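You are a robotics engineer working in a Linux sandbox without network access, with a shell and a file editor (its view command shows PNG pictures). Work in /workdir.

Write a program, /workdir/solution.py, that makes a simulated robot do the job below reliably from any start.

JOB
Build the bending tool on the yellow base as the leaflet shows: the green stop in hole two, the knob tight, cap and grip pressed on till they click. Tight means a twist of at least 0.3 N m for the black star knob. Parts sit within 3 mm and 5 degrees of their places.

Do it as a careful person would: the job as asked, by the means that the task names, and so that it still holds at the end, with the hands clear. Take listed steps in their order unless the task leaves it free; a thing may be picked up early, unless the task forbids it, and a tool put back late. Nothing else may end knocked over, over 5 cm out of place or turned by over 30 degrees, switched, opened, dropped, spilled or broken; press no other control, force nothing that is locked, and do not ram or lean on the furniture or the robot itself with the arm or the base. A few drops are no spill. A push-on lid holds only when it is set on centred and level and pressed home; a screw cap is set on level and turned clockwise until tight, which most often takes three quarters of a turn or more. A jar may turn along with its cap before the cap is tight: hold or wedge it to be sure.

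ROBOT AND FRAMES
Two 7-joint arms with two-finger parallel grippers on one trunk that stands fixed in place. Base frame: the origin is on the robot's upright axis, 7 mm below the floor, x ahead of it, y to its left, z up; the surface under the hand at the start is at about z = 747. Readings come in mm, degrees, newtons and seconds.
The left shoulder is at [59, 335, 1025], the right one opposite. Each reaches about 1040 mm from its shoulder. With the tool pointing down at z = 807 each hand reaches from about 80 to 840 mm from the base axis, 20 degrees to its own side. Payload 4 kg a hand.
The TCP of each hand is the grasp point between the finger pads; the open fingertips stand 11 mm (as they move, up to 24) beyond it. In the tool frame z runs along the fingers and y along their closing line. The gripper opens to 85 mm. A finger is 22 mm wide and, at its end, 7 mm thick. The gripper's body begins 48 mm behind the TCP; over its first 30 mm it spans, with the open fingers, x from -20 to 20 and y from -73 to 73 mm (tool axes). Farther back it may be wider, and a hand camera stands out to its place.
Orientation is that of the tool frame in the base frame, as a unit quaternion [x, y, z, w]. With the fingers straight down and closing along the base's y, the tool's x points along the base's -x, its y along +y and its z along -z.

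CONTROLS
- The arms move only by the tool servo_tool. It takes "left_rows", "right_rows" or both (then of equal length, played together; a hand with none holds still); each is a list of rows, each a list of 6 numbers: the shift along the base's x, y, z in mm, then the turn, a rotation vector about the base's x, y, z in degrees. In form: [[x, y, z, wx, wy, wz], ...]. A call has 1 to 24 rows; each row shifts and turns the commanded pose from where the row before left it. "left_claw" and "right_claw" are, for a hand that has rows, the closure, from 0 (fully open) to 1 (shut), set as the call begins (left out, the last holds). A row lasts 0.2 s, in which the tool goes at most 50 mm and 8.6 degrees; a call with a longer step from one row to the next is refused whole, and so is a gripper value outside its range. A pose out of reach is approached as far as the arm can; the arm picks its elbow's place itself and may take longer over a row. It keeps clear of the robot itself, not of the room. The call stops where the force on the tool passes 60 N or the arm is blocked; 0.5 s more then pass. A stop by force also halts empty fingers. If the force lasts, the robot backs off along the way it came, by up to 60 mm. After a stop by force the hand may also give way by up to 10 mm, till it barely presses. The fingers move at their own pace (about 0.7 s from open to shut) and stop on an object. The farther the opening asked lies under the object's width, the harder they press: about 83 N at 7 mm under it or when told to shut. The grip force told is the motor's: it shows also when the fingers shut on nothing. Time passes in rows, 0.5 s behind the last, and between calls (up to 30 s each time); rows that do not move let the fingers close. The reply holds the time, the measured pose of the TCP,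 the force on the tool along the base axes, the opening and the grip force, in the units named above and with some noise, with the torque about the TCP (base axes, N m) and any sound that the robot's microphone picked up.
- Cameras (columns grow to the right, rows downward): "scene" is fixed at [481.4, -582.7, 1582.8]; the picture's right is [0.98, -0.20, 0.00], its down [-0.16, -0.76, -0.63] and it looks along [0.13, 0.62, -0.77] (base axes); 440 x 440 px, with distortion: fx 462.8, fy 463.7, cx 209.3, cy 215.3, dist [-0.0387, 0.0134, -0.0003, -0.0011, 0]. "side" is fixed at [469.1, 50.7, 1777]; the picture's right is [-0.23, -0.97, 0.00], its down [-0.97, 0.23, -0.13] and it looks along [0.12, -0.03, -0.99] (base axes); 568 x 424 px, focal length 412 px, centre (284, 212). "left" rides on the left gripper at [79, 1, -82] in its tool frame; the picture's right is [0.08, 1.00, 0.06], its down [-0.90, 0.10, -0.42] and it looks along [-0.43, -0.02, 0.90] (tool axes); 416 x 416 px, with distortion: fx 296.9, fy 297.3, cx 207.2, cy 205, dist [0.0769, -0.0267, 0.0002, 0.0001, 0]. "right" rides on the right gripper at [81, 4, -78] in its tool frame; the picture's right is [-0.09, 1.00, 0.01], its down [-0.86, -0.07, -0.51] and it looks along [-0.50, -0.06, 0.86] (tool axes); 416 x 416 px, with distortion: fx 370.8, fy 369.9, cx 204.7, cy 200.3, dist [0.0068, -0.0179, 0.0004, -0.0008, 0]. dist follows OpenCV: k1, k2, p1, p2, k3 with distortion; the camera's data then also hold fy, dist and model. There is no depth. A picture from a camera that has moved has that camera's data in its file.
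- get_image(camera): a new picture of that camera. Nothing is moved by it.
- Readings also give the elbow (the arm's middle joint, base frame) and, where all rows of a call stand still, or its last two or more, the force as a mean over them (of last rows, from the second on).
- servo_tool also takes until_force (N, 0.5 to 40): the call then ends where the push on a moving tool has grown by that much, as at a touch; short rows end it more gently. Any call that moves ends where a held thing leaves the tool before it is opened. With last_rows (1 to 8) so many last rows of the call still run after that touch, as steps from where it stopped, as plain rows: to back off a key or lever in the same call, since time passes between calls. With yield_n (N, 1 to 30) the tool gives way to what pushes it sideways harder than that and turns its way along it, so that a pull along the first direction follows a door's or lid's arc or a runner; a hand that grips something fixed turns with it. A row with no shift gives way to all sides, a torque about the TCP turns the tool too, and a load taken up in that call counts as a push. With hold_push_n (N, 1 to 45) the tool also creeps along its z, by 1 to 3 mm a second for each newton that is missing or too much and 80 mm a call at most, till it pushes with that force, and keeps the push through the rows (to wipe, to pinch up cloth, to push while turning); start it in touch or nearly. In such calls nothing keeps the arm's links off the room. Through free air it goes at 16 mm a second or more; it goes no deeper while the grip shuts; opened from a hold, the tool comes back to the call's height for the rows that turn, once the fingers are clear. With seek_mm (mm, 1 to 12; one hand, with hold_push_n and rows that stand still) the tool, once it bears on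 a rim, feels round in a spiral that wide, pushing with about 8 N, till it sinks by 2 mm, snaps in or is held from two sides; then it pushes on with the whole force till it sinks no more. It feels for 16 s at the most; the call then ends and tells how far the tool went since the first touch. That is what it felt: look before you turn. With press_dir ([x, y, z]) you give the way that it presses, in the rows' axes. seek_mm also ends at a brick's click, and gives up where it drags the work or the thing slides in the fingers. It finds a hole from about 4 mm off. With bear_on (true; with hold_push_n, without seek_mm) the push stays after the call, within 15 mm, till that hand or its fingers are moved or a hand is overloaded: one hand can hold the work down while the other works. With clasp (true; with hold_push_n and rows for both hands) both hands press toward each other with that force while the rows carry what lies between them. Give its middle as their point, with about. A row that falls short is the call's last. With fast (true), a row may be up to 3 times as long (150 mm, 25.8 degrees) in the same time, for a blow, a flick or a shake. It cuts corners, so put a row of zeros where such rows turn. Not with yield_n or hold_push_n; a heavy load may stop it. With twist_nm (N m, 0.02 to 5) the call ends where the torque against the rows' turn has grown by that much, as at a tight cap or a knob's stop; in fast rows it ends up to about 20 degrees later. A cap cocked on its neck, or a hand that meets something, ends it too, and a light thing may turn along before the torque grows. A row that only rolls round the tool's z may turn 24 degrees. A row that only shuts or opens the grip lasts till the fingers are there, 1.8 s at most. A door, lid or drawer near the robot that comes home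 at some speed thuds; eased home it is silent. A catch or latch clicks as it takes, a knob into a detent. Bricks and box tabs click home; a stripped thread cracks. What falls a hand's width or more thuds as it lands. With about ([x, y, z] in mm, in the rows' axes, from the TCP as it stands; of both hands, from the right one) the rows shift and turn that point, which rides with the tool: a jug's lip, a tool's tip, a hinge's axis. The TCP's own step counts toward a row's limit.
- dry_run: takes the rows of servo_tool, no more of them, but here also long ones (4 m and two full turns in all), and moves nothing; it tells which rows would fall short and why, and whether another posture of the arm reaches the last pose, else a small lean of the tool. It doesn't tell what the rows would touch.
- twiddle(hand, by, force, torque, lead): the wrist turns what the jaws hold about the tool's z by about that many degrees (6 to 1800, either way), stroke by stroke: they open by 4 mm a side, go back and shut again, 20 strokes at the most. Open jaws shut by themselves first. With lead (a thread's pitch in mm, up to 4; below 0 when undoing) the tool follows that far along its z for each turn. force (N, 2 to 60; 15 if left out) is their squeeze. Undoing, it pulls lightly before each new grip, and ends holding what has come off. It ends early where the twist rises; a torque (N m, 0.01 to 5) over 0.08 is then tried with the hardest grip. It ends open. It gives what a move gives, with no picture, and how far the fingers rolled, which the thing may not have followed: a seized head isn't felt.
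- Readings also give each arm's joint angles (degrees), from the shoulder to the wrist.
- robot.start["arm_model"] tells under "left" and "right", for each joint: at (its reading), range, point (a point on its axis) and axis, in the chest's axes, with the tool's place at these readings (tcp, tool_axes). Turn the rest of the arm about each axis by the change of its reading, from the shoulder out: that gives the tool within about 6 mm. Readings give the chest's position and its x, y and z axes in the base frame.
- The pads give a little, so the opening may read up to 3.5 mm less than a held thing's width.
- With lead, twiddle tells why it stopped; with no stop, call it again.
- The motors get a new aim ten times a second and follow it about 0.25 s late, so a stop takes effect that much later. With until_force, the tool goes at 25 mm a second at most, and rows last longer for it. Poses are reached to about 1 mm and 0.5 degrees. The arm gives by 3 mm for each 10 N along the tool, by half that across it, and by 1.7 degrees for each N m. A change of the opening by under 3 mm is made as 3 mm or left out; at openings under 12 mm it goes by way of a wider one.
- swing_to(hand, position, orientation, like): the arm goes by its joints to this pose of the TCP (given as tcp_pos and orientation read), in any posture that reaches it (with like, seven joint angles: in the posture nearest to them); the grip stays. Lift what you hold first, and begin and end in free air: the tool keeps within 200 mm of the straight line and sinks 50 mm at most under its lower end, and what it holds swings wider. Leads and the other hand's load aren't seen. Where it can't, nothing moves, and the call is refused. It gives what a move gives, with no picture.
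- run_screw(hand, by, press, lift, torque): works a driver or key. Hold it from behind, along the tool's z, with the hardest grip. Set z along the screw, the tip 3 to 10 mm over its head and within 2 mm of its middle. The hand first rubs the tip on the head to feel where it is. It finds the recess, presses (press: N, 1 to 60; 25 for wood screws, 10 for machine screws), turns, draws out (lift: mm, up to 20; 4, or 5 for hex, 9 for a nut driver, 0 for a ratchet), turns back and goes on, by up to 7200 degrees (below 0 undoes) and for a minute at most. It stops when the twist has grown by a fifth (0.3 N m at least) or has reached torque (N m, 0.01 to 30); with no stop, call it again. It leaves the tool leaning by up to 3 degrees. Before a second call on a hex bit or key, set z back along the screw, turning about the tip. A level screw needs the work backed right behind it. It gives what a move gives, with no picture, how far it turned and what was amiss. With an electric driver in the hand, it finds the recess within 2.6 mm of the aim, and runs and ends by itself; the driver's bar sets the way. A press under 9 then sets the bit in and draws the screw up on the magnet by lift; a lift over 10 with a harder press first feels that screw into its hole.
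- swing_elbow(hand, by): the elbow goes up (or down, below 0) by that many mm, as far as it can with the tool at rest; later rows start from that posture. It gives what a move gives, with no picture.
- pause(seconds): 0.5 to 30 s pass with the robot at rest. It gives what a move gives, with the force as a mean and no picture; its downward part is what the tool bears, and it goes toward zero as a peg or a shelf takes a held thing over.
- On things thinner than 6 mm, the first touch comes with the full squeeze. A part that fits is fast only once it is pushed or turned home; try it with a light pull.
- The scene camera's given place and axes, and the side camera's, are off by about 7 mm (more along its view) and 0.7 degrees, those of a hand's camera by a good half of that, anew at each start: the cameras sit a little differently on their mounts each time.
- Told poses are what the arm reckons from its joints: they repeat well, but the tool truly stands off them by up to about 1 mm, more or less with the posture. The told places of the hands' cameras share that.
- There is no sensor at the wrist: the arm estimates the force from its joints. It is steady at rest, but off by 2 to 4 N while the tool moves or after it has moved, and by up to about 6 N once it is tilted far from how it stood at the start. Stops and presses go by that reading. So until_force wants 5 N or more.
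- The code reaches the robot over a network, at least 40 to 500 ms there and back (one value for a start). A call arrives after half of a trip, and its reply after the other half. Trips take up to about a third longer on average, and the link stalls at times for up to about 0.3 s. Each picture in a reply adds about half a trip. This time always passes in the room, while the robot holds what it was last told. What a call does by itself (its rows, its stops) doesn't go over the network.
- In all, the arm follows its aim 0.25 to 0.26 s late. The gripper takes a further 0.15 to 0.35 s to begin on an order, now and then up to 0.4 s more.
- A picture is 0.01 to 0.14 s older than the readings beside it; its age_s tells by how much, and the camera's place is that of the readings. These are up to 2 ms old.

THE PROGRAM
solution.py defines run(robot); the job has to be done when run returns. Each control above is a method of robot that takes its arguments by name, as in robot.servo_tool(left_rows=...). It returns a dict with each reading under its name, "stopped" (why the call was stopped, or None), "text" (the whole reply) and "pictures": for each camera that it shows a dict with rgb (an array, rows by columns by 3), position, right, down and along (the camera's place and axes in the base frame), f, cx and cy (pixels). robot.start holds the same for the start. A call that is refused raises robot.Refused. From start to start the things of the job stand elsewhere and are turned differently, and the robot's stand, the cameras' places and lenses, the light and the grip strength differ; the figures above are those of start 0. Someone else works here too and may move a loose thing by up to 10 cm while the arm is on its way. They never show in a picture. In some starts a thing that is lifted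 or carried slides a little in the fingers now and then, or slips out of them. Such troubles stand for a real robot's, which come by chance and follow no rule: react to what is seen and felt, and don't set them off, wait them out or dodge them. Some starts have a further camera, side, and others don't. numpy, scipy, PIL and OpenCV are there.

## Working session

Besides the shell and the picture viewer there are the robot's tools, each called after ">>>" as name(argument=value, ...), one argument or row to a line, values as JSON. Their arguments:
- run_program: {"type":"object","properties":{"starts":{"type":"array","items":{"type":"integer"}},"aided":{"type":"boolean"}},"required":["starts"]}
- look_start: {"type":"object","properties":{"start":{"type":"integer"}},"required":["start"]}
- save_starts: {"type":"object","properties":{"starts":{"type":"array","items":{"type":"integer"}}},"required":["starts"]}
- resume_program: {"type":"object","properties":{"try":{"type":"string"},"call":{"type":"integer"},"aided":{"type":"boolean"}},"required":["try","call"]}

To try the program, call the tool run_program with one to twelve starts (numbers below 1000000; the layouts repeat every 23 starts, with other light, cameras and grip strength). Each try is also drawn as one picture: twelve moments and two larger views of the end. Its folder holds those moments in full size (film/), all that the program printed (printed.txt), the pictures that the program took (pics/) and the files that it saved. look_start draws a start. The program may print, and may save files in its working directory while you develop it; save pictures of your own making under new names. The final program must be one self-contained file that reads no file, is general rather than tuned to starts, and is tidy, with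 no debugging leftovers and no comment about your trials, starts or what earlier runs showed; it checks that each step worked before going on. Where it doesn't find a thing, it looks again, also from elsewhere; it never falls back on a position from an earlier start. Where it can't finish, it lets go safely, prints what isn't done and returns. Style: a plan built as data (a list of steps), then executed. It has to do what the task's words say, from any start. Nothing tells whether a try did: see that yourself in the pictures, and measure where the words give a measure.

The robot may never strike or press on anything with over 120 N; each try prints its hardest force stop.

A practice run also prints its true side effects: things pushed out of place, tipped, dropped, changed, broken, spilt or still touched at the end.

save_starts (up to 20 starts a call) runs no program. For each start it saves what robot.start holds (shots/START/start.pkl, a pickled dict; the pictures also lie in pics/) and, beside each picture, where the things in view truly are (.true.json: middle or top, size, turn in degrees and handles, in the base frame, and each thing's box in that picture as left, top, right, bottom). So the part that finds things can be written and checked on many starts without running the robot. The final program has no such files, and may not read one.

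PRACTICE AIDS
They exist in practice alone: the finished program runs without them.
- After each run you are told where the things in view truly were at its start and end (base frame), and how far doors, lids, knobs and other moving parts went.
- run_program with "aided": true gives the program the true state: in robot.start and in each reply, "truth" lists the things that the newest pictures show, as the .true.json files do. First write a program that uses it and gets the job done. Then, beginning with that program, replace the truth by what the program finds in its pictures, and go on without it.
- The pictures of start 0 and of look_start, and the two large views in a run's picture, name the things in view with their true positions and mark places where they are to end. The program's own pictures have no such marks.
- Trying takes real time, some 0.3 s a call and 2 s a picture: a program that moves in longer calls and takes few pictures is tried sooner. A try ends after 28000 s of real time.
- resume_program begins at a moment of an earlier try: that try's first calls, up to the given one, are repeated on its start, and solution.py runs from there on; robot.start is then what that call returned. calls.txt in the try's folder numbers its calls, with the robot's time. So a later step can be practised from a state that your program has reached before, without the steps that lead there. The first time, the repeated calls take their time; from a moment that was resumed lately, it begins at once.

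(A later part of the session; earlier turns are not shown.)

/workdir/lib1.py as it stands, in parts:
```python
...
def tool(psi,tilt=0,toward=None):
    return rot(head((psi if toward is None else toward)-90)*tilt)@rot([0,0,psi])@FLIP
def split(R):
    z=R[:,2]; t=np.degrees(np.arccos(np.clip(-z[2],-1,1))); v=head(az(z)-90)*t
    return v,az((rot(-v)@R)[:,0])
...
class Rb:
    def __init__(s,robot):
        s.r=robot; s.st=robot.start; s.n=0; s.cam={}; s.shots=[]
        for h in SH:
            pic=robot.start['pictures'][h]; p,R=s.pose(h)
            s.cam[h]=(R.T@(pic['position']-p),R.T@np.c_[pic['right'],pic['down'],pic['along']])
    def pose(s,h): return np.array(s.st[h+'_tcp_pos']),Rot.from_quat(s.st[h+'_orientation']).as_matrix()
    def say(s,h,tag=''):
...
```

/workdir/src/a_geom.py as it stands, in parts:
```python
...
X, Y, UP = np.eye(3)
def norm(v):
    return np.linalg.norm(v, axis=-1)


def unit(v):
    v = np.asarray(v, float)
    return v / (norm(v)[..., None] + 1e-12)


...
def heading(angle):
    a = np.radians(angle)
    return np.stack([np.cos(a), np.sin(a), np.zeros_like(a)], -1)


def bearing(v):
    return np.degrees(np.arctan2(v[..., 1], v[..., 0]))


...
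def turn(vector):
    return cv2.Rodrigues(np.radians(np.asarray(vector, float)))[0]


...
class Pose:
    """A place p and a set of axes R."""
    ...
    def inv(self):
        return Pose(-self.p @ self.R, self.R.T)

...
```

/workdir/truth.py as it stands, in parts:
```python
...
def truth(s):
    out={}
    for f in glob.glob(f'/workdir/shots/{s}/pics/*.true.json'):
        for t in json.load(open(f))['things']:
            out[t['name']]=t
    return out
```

View /workdir/pics/m.png

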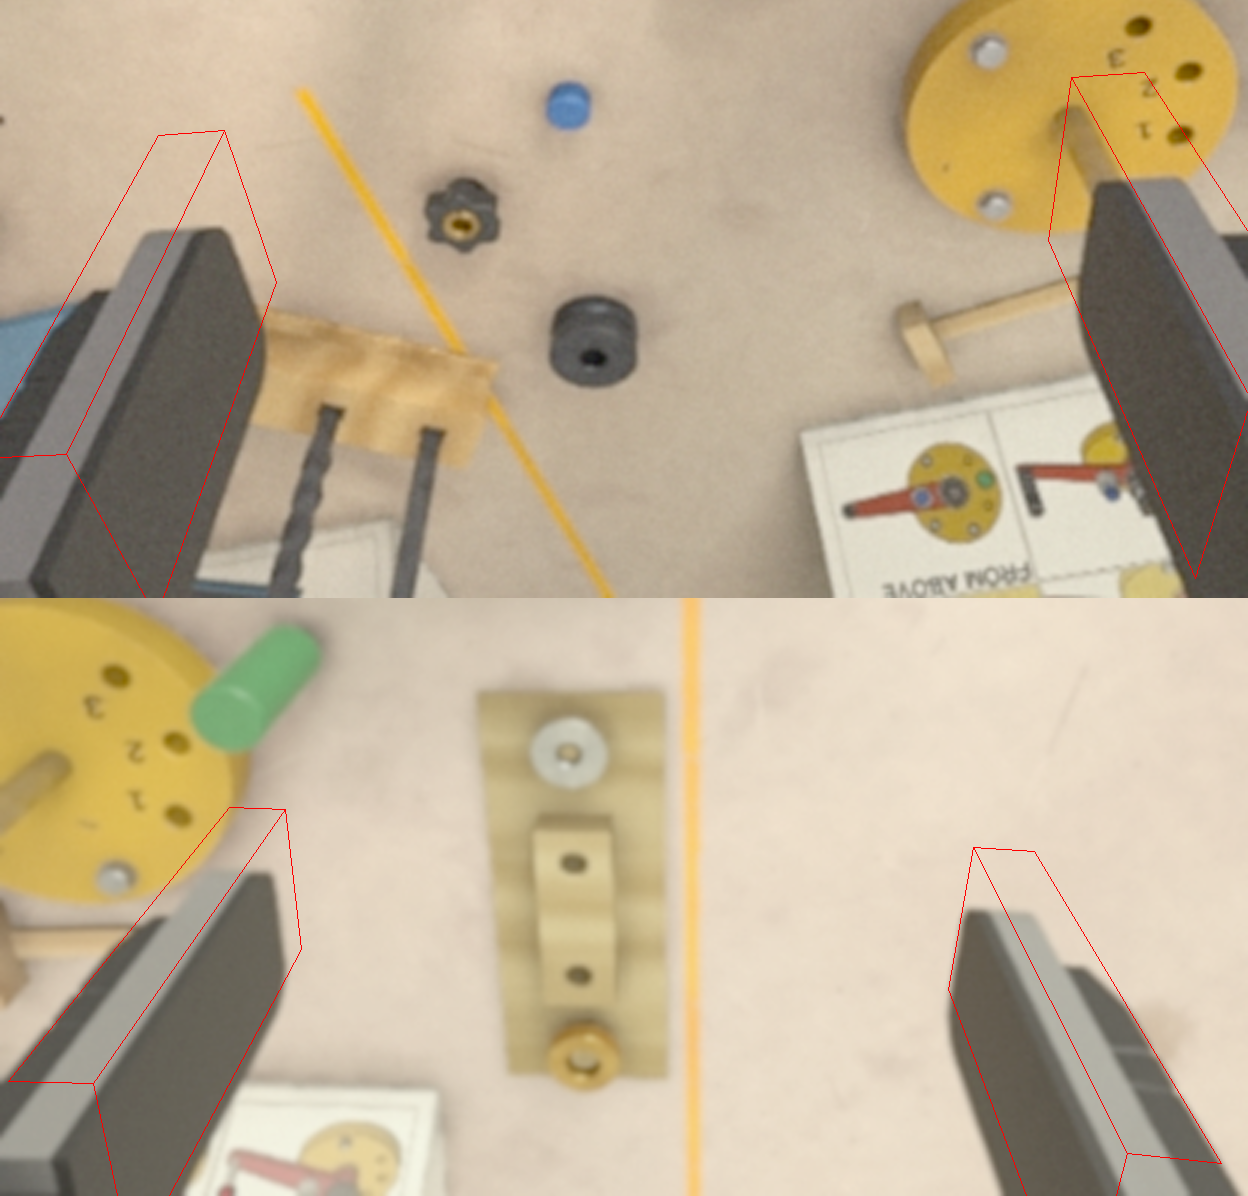

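```bash
cd /workdir; cat > src/b_shape.py <<'E'


# ---------------------------------------------------------------- shapes

class Prism:
    """An outline (anticlockwise) drawn up from z0 to z1; a bore if hollow."""

    def __init__(self, outline, z0, z1, hollow=False, bevel=0.3):
        closed = np.vstack([outline, outline[:1]])
        run = np.r_[0, np.cumsum(norm(np.diff(closed, axis=0)))]
        at = np.linspace(0, run[-1], int(np.clip(run[-1] / 1.5, 24, 200)), endpoint=False)
        self.ring = np.stack([np.interp(at, run, c) for c in closed.T], 1)
        self.pitch = at[1]
        self.tangent = unit(np.roll(self.ring, -1, 0) - np.roll(self.ring, 1, 0))
        self.normal = self.tangent[:, ::-1] * [1, -1]
        self.z0, self.z1, self.hollow, self.bevel = z0, z1, hollow, bevel
        self.centre = self.ring.mean(0)
        inner = self.ring - self.centre - (bevel + 0.15) * self.normal
        self.radii = np.interp(np.arange(-180, 181), bearing(inner), norm(inner), period=360)

    def covers(self, xy):
        d = xy - self.centre
        return norm(d) < self.radii[np.rint(bearing(d)).astype(int) + 180]

    def edges(self, eye):
        """Points and directions of the rims and side outlines that face the eye."""
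        facing = np.sum((eye[:2] - self.ring) * self.normal, 1) > 0
        rim = self.ring + self.normal * (self.bevel if self.hollow else -self.bevel)
        points, ways = [], []
        for z, open_to_eye in ((self.z1 - self.bevel, eye[2] > self.z1), (self.z0 + self.bevel, eye[2] < self.z0)):
            seen = (facing & (not self.hollow)) | open_to_eye
            points.append(np.c_[rim[seen], np.full(seen.sum(), z)])
            ways.append(np.c_[self.tangent[seen], np.zeros(seen.sum())])
        if not self.hollow:
            heights = np.arange(self.z0 + 1.5, self.z1 - 1, max(self.pitch, 1.5))
            for i in np.flatnonzero(facing != np.roll(facing, 1)):
                points.append(np.c_[np.tile(self.ring[i], (len(heights), 1)), heights])
                ways.append(np.tile(UP, (len(heights), 1)))
        return np.vstack(points), np.vstack(ways)

    def hides(self, points, eye):
        ray = unit(eye - points)
        rise = np.where(np.abs(ray[:, 2]) < 1e-6, 1e-6, ray[:, 2])
        ends = (np.array([[self.z0 + self.bevel + 0.1], [self.z1 - self.bevel - 0.1]]) - points[:, 2]) / rise
        flat = np.maximum(norm(ray[:, :2]), 1e-6)
        nearest = np.sum((self.centre - points[:, :2]) * ray[:, :2], 1) / flat ** 2
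        first = np.maximum(np.maximum(ends.min(0), 0.2), nearest - self.radii.max() / flat)
        last = np.minimum(np.minimum(ends.max(0), norm(eye - points)), nearest + self.radii.max() / flat)
        hidden = last > first
        t = first[hidden, None] + (last - first)[hidden, None] * np.linspace(0, 1, 7)
        hidden[hidden] = self.covers(points[hidden, None, :2] + t[..., None] * ray[hidden, None, :2]).any(1)
        return hidden

    def skin(self, step):
        """Points all over the surface, and their normals."""
        every = slice(None, None, max(1, int(step / self.pitch)))
        layers = max(1, int(round((self.z1 - self.z0) / step)))
        ring, normal = self.ring[every], self.normal[every]
        points = [np.c_[ring, np.full(len(ring), self.z0 + (self.z1 - self.z0) * (k + 0.5) / layers)]
                  for k in range(layers)]
        normals = [np.c_[normal, np.zeros(len(ring))]] * layers
        face = grid(self.centre, self.radii.max(), step)
        face = face[self.covers(face)]
        for z, side in ((self.z0, -UP), (self.z1, UP)):
            points.append(np.c_[face, np.full(len(face), z)])
            normals.append(np.tile(side, (len(face), 1)))
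        return np.vstack(points), np.vstack(normals)


def grid(centre, half, step):
    line = np.arange(-int(half / step), int(half / step) + 1) * step
    return np.stack(np.meshgrid(line, line, indexing='ij'), -1).reshape(-1, 2) + centre[:2]


def circle(radius, at=(0, 0)):
    return heading(np.arange(0, 360, 3.))[:, :2] * np.reshape(radius, (-1, 1)) + at[:2]


def rod(diameter, z0, z1, at=(0, 0), bevel=0.3):
    return Prism(circle(diameter / 2, at), z0, z1, bevel=bevel)


def bore(diameter, z0, z1, at=(0, 0)):
    return Prism(circle(diameter / 2, at), z0, z1, hollow=True)


def block(length, width, z0, z1, at=(0, 0)):
    return Prism(np.array([[1, 1], [-1, 1], [-1, -1], [1, -1]]) * [length / 2, width / 2] + at[:2], z0, z1)


class Shape:
    """A rigid thing made of prisms."""

    def __init__(self, *prisms):
        self.prisms = prisms
        self.solids = [p for p in prisms if not p.hollow]

    def hides(self, points, eye):
        return np.any([s.hides(points, eye) for s in self.solids], 0)

    def edges(self, eye):
        points, ways = (np.vstack(a) for a in zip(*(p.edges(eye) for p in self.prisms)))
        seen = ~self.hides(points, eye)
        return points[seen], ways[seen]
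E
cat > dev/geo.py <<'E'
# dev: measure the geometry from the close views of start 0
import pickle,sys
exec(open('/workdir/src/a_geom.py').read()); exec(open('/workdir/src/b_shape.py').read())
from scipy.optimize import least_squares
S=pickle.load(open('/workdir/runs/007_start0/shots.pkl','rb'))
class V:
    def __init__(s,p):
        s.p=p; h=s.h=p['cam']; s.tag=p['tag']
        s.tool=Pose(p['st'][h+'_tcp_pos'],Rotation.from_quat(p['st'][h+'_orientation']).as_matrix())
        s.told=Pose(p['position'],np.c_[p['right'],p['down'],p['along']])
        s.img=cv2.GaussianBlur(p['rgb'].astype(np.float32),(0,0),.8); s.set(np.zeros(6))
    def set(s,c):
        s.cam=s.tool@Pose(c[:3],turn(c[3:]))@s.tool.inv()@s.told
    def proj(s,P):
        q=(P-s.cam.p)@s.cam.R; x,y=q[:,0]/q[:,2],q[:,1]/q[:,2]; k1,k2,p1,p2,k3=s.p['dist']; r=x*x+y*y; g=1+k1*r+k2*r*r
        return np.c_[(x*g+2*p1*x*y+p2*(r+2*x*x))*s.p['f']+s.p['cx'],(y*g+p1*(r+2*y*y)+2*p2*x*y)*s.p['fy']+s.p['cy']]
    def meas(s,P,T,reach):
        uv=s.proj(P); t=unit(s.proj(P+T*.1)-uv); n=t[:,::-1]*[1,-1]
        o=np.arange(-reach-1,reach+1.01,.5); g=(uv[:,None]+n[:,None]*o[:,None]).astype(np.float32)
        pr=cv2.remap(s.img,g[...,0],g[...,1],cv2.INTER_LINEAR,borderMode=cv2.BORDER_REPLICATE)
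        d=norm(pr[:,2:]-pr[:,:-2])/(norm(pr.mean(1))[:,None]+30); o=o[2:-2]
        a,b,c=d[:,:-2],d[:,1:-1],d[:,2:]
        sc=np.where((b>=a)&(b>=c),b*np.exp(-(o/reach)**2),0); k=sc.argmax(1); i=np.arange(len(k))
        a,b,c=a[i,k],b[i,k],c[i,k]; off=o[k]+.25*(a-c)/np.minimum(a-2*b+c,-1e-6)
        w=b*b/(b*b+.04**2)*(sc[i,k]>0)*((uv>3)&(uv<412)).all(1)
        return uv+n*np.clip(off,-reach,reach)[:,None],n,w
views=[V(p) for p in S]
def pol(r,a): return heading(a)[:2]*r
def solve(build,x0,free,vs,reaches,cams=None,freecam=False):
    x=dict(x0)
    for reach in reaches:
        sh,pose=build(x); data=[]
        for v in vs:
            v.set(cams[v.h]); eye=pose.inv()(v.cam.p)
            for j,pr in enumerate(sh.prisms):
                P,T=pr.edges(eye); ok=~sh.hides(P,eye)
                if ok.sum()<2: continue
                P,T=P[ok],T[ok]; uv,n,w=v.meas(pose(P),T@pose.R.T,reach)
                idx=cKDTree(pr.ring).query(P[:,:2])[1]
                data.append((v,j,idx/len(pr.ring),P[:,:2]-pr.ring[idx],(P[:,2]-pr.z0)/(pr.z1-pr.z0),uv,n,w))
        def res(z):
            y=dict(x); y.update(zip(free,z)); sh,pose=build(y); out=[]
            if freecam:
                for v in vs: v.set(z[-12:-6] if v.h=='left' else z[-6:])
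            for v,j,f,dd,t,uv,n,w in data:
                pr=sh.prisms[j]; u=np.arange(len(pr.ring))/len(pr.ring)
                P=np.c_[np.interp(f,u,pr.ring[:,0],period=1)+dd[:,0],np.interp(f,u,pr.ring[:,1],period=1)+dd[:,1],pr.z0+t*(pr.z1-pr.z0)]
                r=np.sum((v.proj(pose(P))-uv)*n,1); c=reach/4
                out.append(np.sqrt(w)*np.sign(r)*c*np.sqrt(np.log1p((r/c)**2)))
            out.append(.1*(z[:len(free)]-[x0[k] for k in free])); out.append(z[len(free):]*np.tile([.3,.3,.3,3,3,3],2)[:len(z)-len(free)])
            return np.concatenate(out)
        z=np.r_[[x[k] for k in free],np.r_[cams['left'],cams['right']] if freecam else []]
        r=least_squares(lambda d:res(z+d-1),np.ones(len(z)),diff_step=1e-3,max_nfev=6); z=z+r.x-1
        x.update(zip(free,z))
        if freecam: cams['left'],cams['right']=z[-12:-6],z[-6:]
    print({k:round(float(v),2) for k,v in x.items()},'rms',np.sqrt(np.mean(r.fun**2)).round(2))
    return x
def draw(sh,pose,vs,size=400,pad=8):
    out=[]
    for v in vs:
        P,T=sh.edges(pose.inv()(v.cam.p)); uv=v.proj(pose(P)); c=(uv.max(0)+uv.min(0))/2; k=size/(np.ptp(uv,axis=0).max()+2*pad)
        M=np.array([[k,0,size/2-k*c[0]],[0,k,size/2-k*c[1]]]); im=cv2.warpAffine((255*(v.p['rgb']/255.)**.7).astype(np.uint8),M,(size,size),flags=cv2.INTER_CUBIC)
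        for q in (uv-c)*k+size/2: cv2.circle(im,tuple(np.rint(q).astype(int)),1,(255,0,255),-1)
        out.append(im)
    return out
def show(ims,cols,f='/workdir/pics/m.png'):
    ims=ims+[ims[0]*0]*(-len(ims)%cols)
    cv2.imwrite(f,np.vstack([np.hstack(ims[i:i+cols]) for i in range(0,len(ims),cols)])[...,::-1])
def base(x):
    return Shape(rod(x['D'],0,x['h']),rod(x['dp'],x['h'],x['hp']),rod(x['dt'],x['hp'],x['ht']),
      *[bore(x['dh'],0,x['h'],pol(x['r%d'%i],x['a%d'%i])) for i in(1,2,3)],
      *[rod(x['dw'],x['h'],x['h']+1.5,pol(x['rb'],x['b%d'%i])) for i in(1,2,3)],
      *[rod(x['db'],x['h']+1.5,x['hb'],pol(x['rb'],x['b%d'%i])) for i in(1,2,3)]),Pose([x['x'],x['y'],x['z']],turn([0,0,x['yaw']]))
E
cat > dev/geo1.py <<'E'
exec(open('/workdir/dev/geo.py').read())
vs=[v for v in views if v.tag=='base']
ims=[]
for v in vs[2::2]:
    g=grid(np.array([671,-18.]),90,.3); uv=v.proj(np.c_[g,np.full(len(g),765)]).astype(np.float32).reshape(601,601,2)
    ims.append(cv2.remap(v.p['rgb'],uv[...,0],uv[...,1],cv2.INTER_LINEAR)[::-1,::-1])
show(ims,3)
E
python3 dev/geo1.py
```

```text
(no output)
```

View /workdir/pics/m.png

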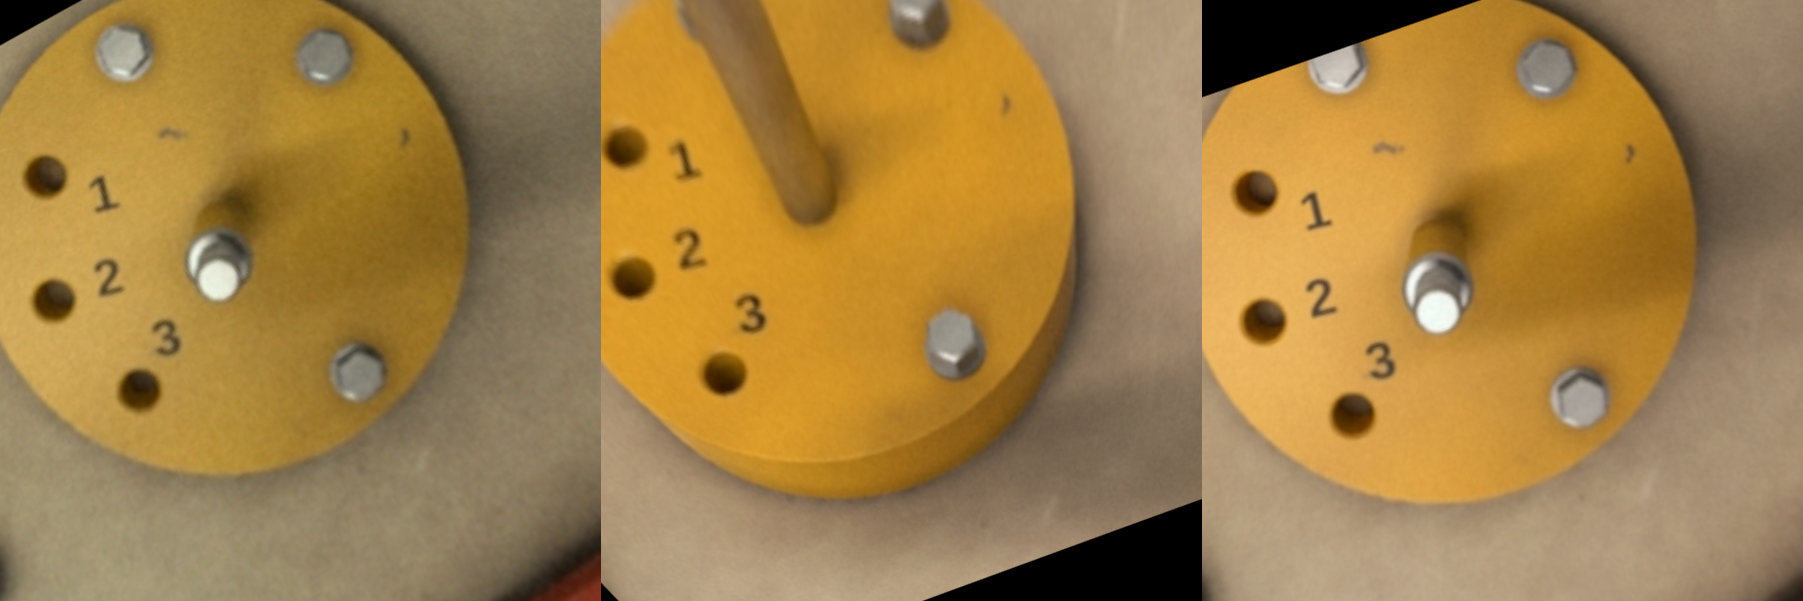

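```bash
cd /workdir; cat > dev/geo1.py <<'E'
exec(open('/workdir/dev/geo.py').read())
vs=[v for v in views if v.tag=='base']
x=dict(x=693,y=5,z=747,yaw=-77,D=150,h=20,dp=16,hp=72,dt=10,ht=92,dh=12.5,r1=56,r2=56,r3=56,a1=150,a2=190,a3=230,rb=60,b1=107,b2=47,b3=-60,dw=17,db=14,hb=27)
cams={'left':np.zeros(6),'right':np.zeros(6)}
x=solve(base,x,['x','y','yaw'],vs,[24,16,12,8,6],cams,True); print(cams)
x=solve(base,x,[k for k in x if k not in('a2',)],vs,[8,6,4,3,2.5],cams,True); print(cams)
pickle.dump((x,cams),open('/workdir/dev/cams.pkl','wb'))
show(draw(*base(x),[vs[i] for i in (0,2,3,5)],500),4)
E
time python3 dev/geo1.py
```

```text
{'x': 691.78, 'y': 3.6, 'z': 747.0, 'yaw': -77.32, 'D': 150.0, 'h': 20.0, 'dp': 16.0, 'hp': 72.0, 'dt': 10.0, 'ht': 92.0, 'dh': 12.5, 'r1': 56.0, 'r2': 56.0, 'r3': 56.0, 'a1': 150.0, 'a2': 190.0, 'a3': 230.0, 'rb': 60.0, 'b1': 107.0, 'b2': 47.0, 'b3': -60.0, 'dw': 17.0, 'db': 14.0, 'hb': 27.0} rms 0.98
{'left': array([ 0.34960192,  1.96996365, -3.31778416,  0.10321399, -0.71082155,
        0.29963507]), 'right': array([ 4.43436817, -0.03902312,  7.32095784,  0.41576642, -0.60984434,
        0.03263767])}
{'x': 692.4, 'y': 4.56, 'z': 746.98, 'yaw': -76.2, 'D': 155.08, 'h': 19.73, 'dp': 16.44, 'hp': 75.01, 'dt': 8.96, 'ht': 96.43, 'dh': 11.95, 'r1': 56.68, 'r2': 56.74, 'r3': 56.88, 'a1': 150.04, 'a2': 190.0, 'a3': 229.93, 'rb': 61.7, 'b1': 105.28, 'b2': 45.16, 'b3': -60.58, 'dw': 17.88, 'db': 14.5, 'hb': 26.21} rms 0.45
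{'left': array([ 1.49552997e+00,  2.02507359e+00, -1.10545210e+01,  7.40469963e-03,
       -3.12027598e-01,  7.99841902e-02]), 'right': array([ 6.54444846,  0.06124351,  0.33608635,  0.34513179, -0.25493538,
       -0.21155065])}
real	0m11.336s
user	0m16.192s
sys	0m0.163s
```

View /workdir/pics/m.png

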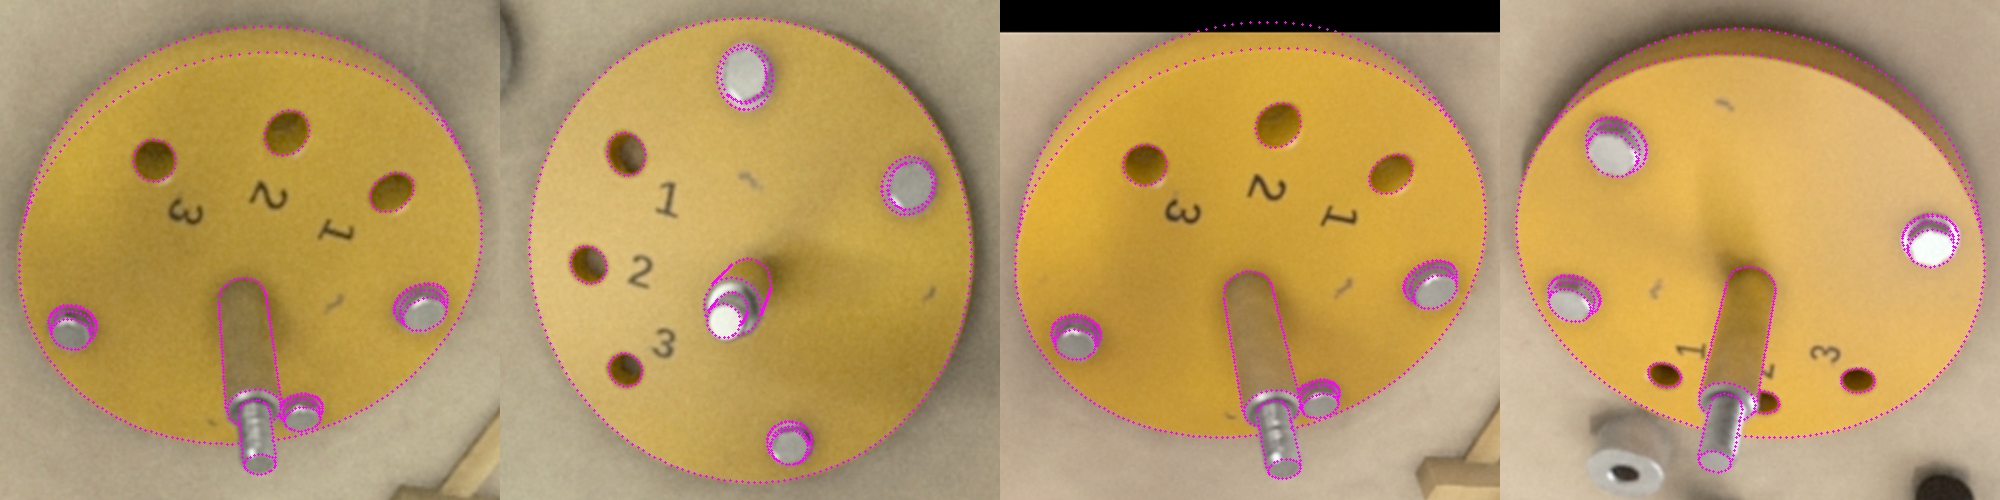

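```bash
cd /workdir; cat > dev/geo2.py <<'E'
exec(open('/workdir/dev/geo.py').read())
x,cams=pickle.load(open('/workdir/dev/cams.pkl','rb'))
vs=[]
for v in views:
    c=np.array([[692,4,770.]]); uv=v.proj(c)[0]; q=v.cam.inv()(c)[0]
    if (uv>-10).all() and (uv<426).all() and norm(q[:2])<q[2]: vs.append(v)
print([(v.h[0],v.tag) for v in vs])
for k in 'D h dp hp dt ht dh r1 r2 r3 rb dw db hb'.split(): x[k]*=150/155
x=solve(base,x,['x','y','yaw'],[v for v in vs if v.tag=='base'],[8,6,4],cams,True); print(cams)
x=solve(base,x,[k for k in x if k not in('a2',)],vs,[6,4,3,2.5],cams,True); print(cams)
pickle.dump((x,cams),open('/workdir/dev/cams2.pkl','wb'))
E
time python3 dev/geo2.py
cat > dev/geo3.py <<'E'
exec(open('/workdir/dev/geo.py').read())
_,cams=pickle.load(open('/workdir/dev/cams2.pkl','rb'))
sys.path.insert(0,'/workdir'); from truth import truth
T=truth(0); ims=[]
def P(x): return Pose([x['x'],x['y'],x['z']],turn([0,0,x.get('yaw',0)])@turn([0,x.get('pitch',0),0])@turn([x.get('roll',0),0,0]))
def do(name,f,show_=(1,),**x):
    t=T[name]; x={**dict(x=t['centre'][0],y=t['centre'][1],z=t['foot_top_z'][0]),**x}
    vs=[v for v in views if v.tag==name]; b=lambda x:(f(x),P(x)); print(name,t['centre'],t['foot_top_z'],t['yaw'])
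    x=solve(b,x,list(x),vs,[6,4,3,2.5,2.5],cams); ims.extend(draw(*b(x),[vs[i] for i in show_],330))
ring=lambda x:Shape(rod(x['D'],0,x['h']),bore(x['d'],0,x['h']))
do('thrust ring',ring,D=36,h=8,d=16.6); do('thick washer',ring,D=34,h=6,d=11); do('steel roller',ring,D=32,h=20,d=12.6); do('forming die',ring,D=50,h=24,d=16.6)
do('pin cap',lambda x:Shape(rod(x['D'],0,x['h'])),D=22,h=14)
do('bar stop',lambda x:Shape(rod(x['D'],x['h0'],x['h']),rod(x['d'],0,x['h0'])),D=28,h=68,h0=16,d=11)
do('roller pin',lambda x:Shape(rod(x['d0'],0,x['h0']),rod(x['D'],x['h0'],x['h1']),rod(x['d2'],x['h1'],x['h2']),rod(x['d3'],x['h2'],x['h'])),(1,2),d0=12,h0=12,D=22,h1=15,d2=12,h2=37,d3=8,h=47)
a=np.radians(np.arange(0,360,3.))
do('black star knob',lambda x:Shape(rod(x['d0'],0,x['h0']),Prism(circle(x['r']+x['c1']*np.cos(6*a)+x['c2']*np.cos(12*a)+x['c3']*np.cos(18*a)),x['h0'],x['h']),bore(x['d1'],0,x['h']),bore(x['d2'],0,x['h'])),(0,3),yaw=-63,d0=24,h0=12,h=24,r=18,c1=2.5,c2=.5,c3=0,d1=18,d2=11)
def lev(x):
    o=cv2.convexHull(np.vstack([circle(x['R']),circle(x['r'],(x['L'],0))]).astype(np.float32))[:,0].astype(float)
    o=np.roll(o,-np.argmax(o[:,0]),0)
    return Shape(rod(x['db'],0,x['h0']),Prism(o,x['h0'],x['h1']),rod(x['dp'],x['h1'],x['h'],(x['Lp'],0)),bore(x['d1'],0,x['h1']),bore(x['d2'],x['h0'],x['h1'],(x['L2'],0)))
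c=np.array([536,-74,772.])-turn([0,0,124])@turn([0,5,0])@[83,0,31]
do('bending lever',lev,(1,2,3),x=c[0],y=c[1],z=c[2],yaw=124,pitch=5,roll=0,R=22,r=13,L=175,Lp=175,db=32,h0=14,h1=24,h=62,dp=12,d1=16.6,d2=12.5,L2=50)
c=np.array([562,111,760.])-heading(-66)*36
do('lever grip',lambda x:Shape(rod(x['D'],0,x['h0']),rod(x['d1'],x['h0'],x['h'])),(1,3),x=c[0],y=c[1],z=c[2],yaw=-66,pitch=90,D=26,h0=68,d1=20,h=72)
show(ims,6)
E
time python3 dev/geo3.py
```

```text
[('l', 'thrust ring'), ('l', 'thick washer'), ('l', 'roller pin'), ('l', 'lever grip'), ('l', 'lever grip'), ('l', 'bar stop'), ('l', 'steel roller'), ('l', 'steel roller'), ('l', 'base'), ('l', 'base'), ('l', 'base'), ('r', 'base'), ('r', 'base'), ('r', 'base'), ('r', 'base'), ('r', 'bending lever'), ('r', 'pin cap')]
{'x': 691.83, 'y': 3.87, 'z': 746.98, 'yaw': -76.15, 'D': 150.08, 'h': 19.09, 'dp': 15.91, 'hp': 72.59, 'dt': 8.67, 'ht': 93.32, 'dh': 11.56, 'r1': 54.85, 'r2': 54.91, 'r3': 55.05, 'a1': 150.04, 'a2': 190.0, 'a3': 229.93, 'rb': 59.71, 'b1': 105.28, 'b2': 45.16, 'b3': -60.58, 'dw': 17.31, 'db': 14.03, 'hb': 25.36} rms 0.62
{'left': array([-3.88596639e-01,  1.79182215e+00, -2.54241568e+00,  1.68928076e-03,
       -4.12767643e-01, -3.09843916e-02]), 'right': array([ 3.52367527, -0.24593271,  8.08802475,  0.36969646, -0.23052823,
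       -0.27110544])}
{'x': 691.65, 'y': 3.79, 'z': 747.95, 'yaw': -76.22, 'D': 150.21, 'h': 19.74, 'dp': 16.09, 'hp': 73.59, 'dt': 8.88, 'ht': 94.01, 'dh': 11.36, 'r1': 54.95, 'r2': 55.06, 'r3': 55.14, 'a1': 150.02, 'a2': 190.0, 'a3': 229.87, 'rb': 59.9, 'b1': 104.9, 'b2': 44.88, 'b3': -60.3, 'dw': 17.74, 'db': 14.43, 'hb': 25.81} rms 0.4
{'left': array([-0.67288948,  1.44860076, -4.85604252, -0.06421124, -0.4336354 ,
       -0.0351779 ]), 'right': array([ 3.339703  , -0.48322573,  6.35911735,  0.26822259, -0.23508551,
       -0.09741525])}
thrust ring [707.0, 258.0, 759.0] [755.0, 763.0] -24.0
{'x': 707.34, 'y': 258.51, 'z': 756.13, 'D': 36.35, 'h': 7.67, 'd': 16.12} rms 0.48
thick washer [533.0, 235.0, 758.0] [755.0, 761.0] 81.0
{'x': 532.71, 'y': 235.45, 'z': 761.22, 'D': 34.06, 'h': 0.0, 'd': 11.0} rms 0.49
steel roller [707.0, 120.0, 757.0] [747.0, 767.0] -69.0
{'x': 707.59, 'y': 120.41, 'z': 749.5, 'D': 32.23, 'h': 17.86, 'd': 11.73} rms 0.45
forming die [841.0, -236.0, 759.0] [747.0, 771.0] 95.0
{'x': 840.46, 'y': -235.58, 'z': 748.12, 'D': 50.09, 'h': 23.52, 'd': 15.41} rms 0.48
pin cap [678.0, -232.0, 754.0] [747.0, 761.0] -154.0
{'x': 678.3, 'y': -231.55, 'z': 748.14, 'D': 22.08, 'h': 12.09} rms 0.42
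bar stop [656.0, 155.0, 781.0] [747.0, 815.0] 162.0
{'x': 656.24, 'y': 155.02, 'z': 747.09, 'D': 27.77, 'h': 68.08, 'h0': 14.39, 'd': 6.11} rms 0.45
roller pin [464.0, 133.0, 770.0] [747.0, 794.0] -91.0
{'x': 463.89, 'y': 133.13, 'z': 746.88, 'd0': 11.98, 'h0': 18.82, 'D': 21.92, 'h1': 17.76, 'd2': 11.81, 'h2': 38.0, 'd3': 7.22, 'h': 48.04} rms 0.52
black star knob [737.0, -292.0, 759.0] [747.0, 771.0] -63.0
{'x': 737.3, 'y': -292.33, 'z': 746.81, 'yaw': -63.3, 'd0': 23.17, 'h0': 12.81, 'h': 24.46, 'r': 18.35, 'c1': 2.42, 'c2': -0.09, 'c3': 0.04, 'd1': 17.04, 'd2': 10.02} rms 0.53
bending lever [536.0, -74.0, 772.0] [733.0, 812.0] 124.0
{'x': 584.08, 'y': -144.37, 'z': 749.44, 'yaw': 123.75, 'pitch': 4.66, 'roll': -0.34, 'R': 22.25, 'r': 13.09, 'L': 174.29, 'Lp': 174.34, 'db': 35.84, 'h0': 13.91, 'h1': 21.85, 'h': 60.66, 'dp': 12.19, 'd1': 15.54, 'd2': 11.68, 'L2': 52.01} rms 0.35
lever grip [562.0, 111.0, 760.0] [747.0, 773.0] -66.0
{'x': 547.48, 'y': 144.46, 'z': 760.83, 'yaw': -65.92, 'pitch': 89.64, 'D': 25.65, 'h0': 68.82, 'd1': 18.04, 'h': 72.91} rms 0.37
real	0m17.894s
user	0m22.686s
sys	0m0.187s

real	0m3.912s
user	0m5.742s
sys	0m0.096s
```

View /workdir/pics/m.png

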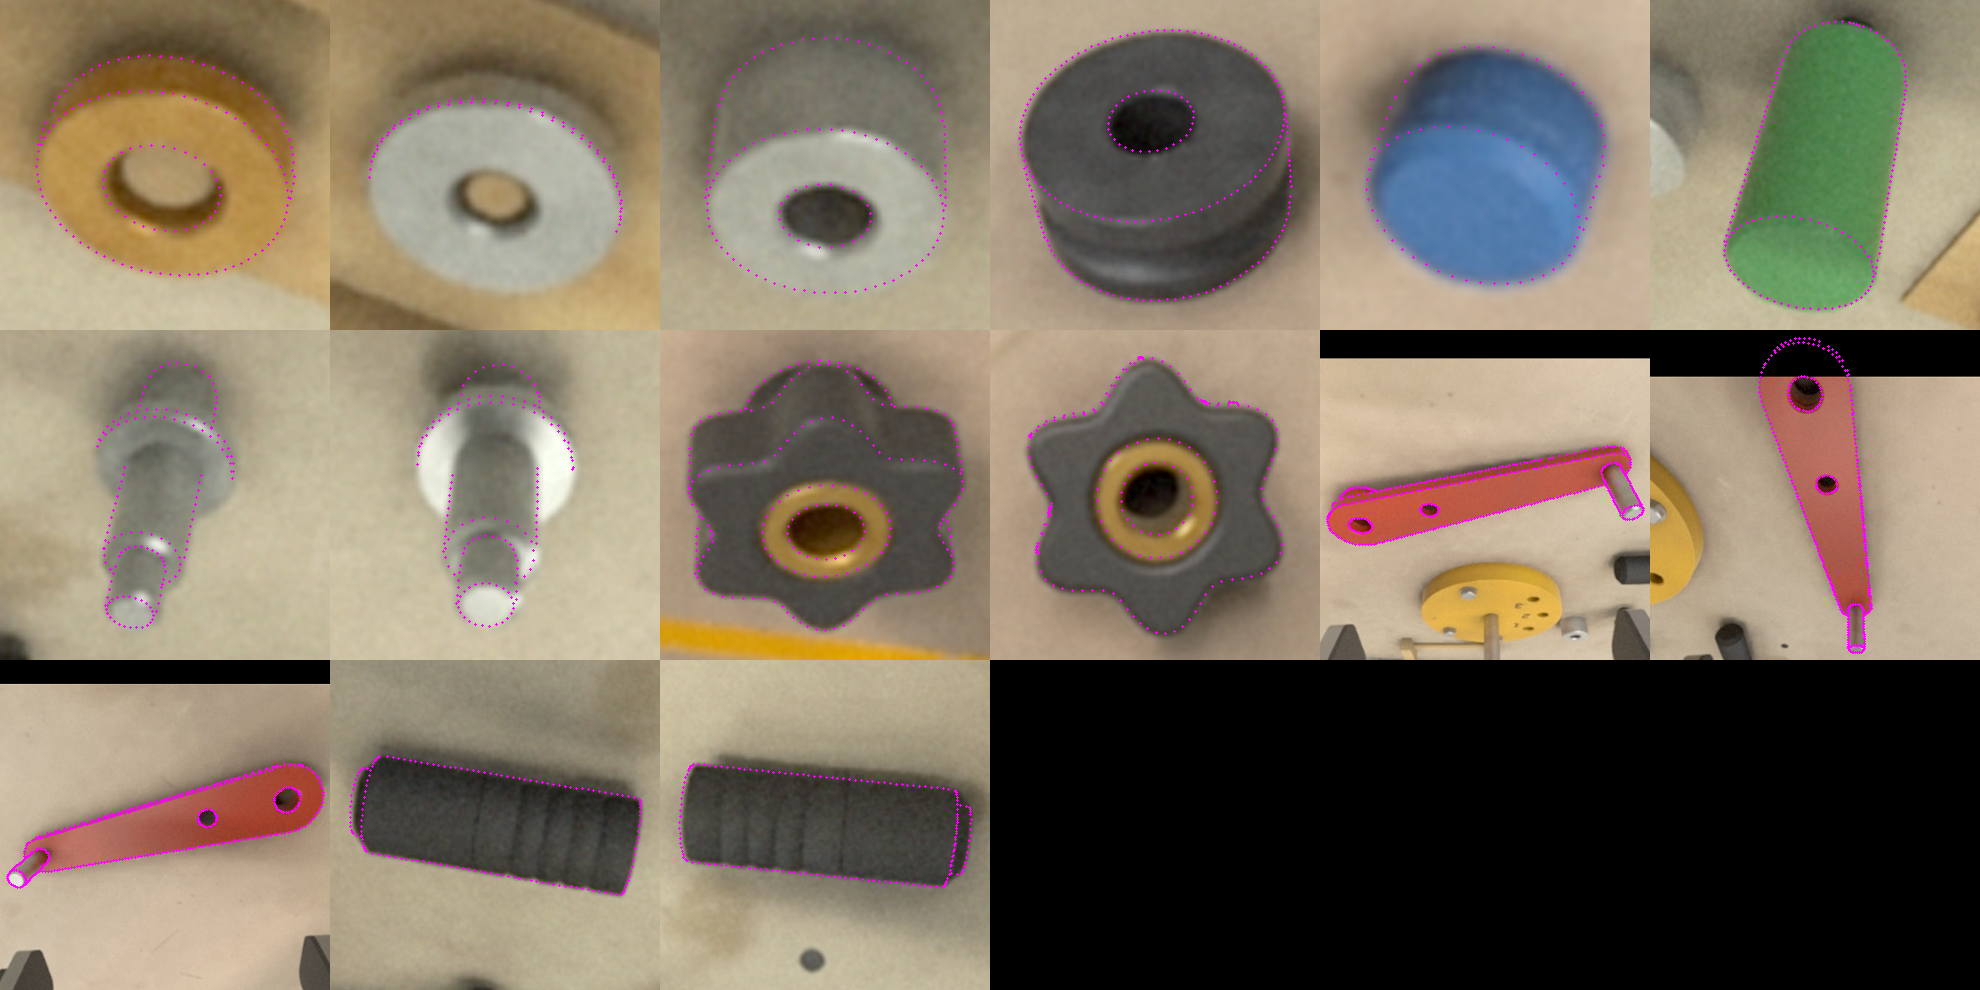

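```bash
cd /workdir
cat > dev/geo4.py <<'E'
exec(open('/workdir/dev/geo.py').read())
_,cams=pickle.load(open('/workdir/dev/cams2.pkl','rb'))
ims=[]
for h in('left','right'):
    vs=[v for v in views if v.h==h]; m=np.median([v.p['rgb'] for v in vs],0); m=(255*(m/255)**.6).astype(np.uint8); v=vs[0]; v.set(cams[h])
    for sg in(1,-1):
        for plane in 'yx':
            a,z=np.meshgrid(np.arange(-15,15,.125),np.arange(-40,15,.125))
            P=np.stack([a,a*0+sg*42.65,z],-1) if plane=='y' else np.stack([a*0+11,sg*(a+50),z],-1)
            uv=v.proj(v.tool(P.reshape(-1,3))).reshape(a.shape+(2,)).astype(np.float32)
            im=cv2.remap(m,uv[...,0],uv[...,1],cv2.INTER_CUBIC); im[::40,::4]=(255,0,0); im[::4,::40]=(255,0,0); ims.append(im)
show(ims,8)
E
python3 dev/geo4.py
```

```text
(no output)
```

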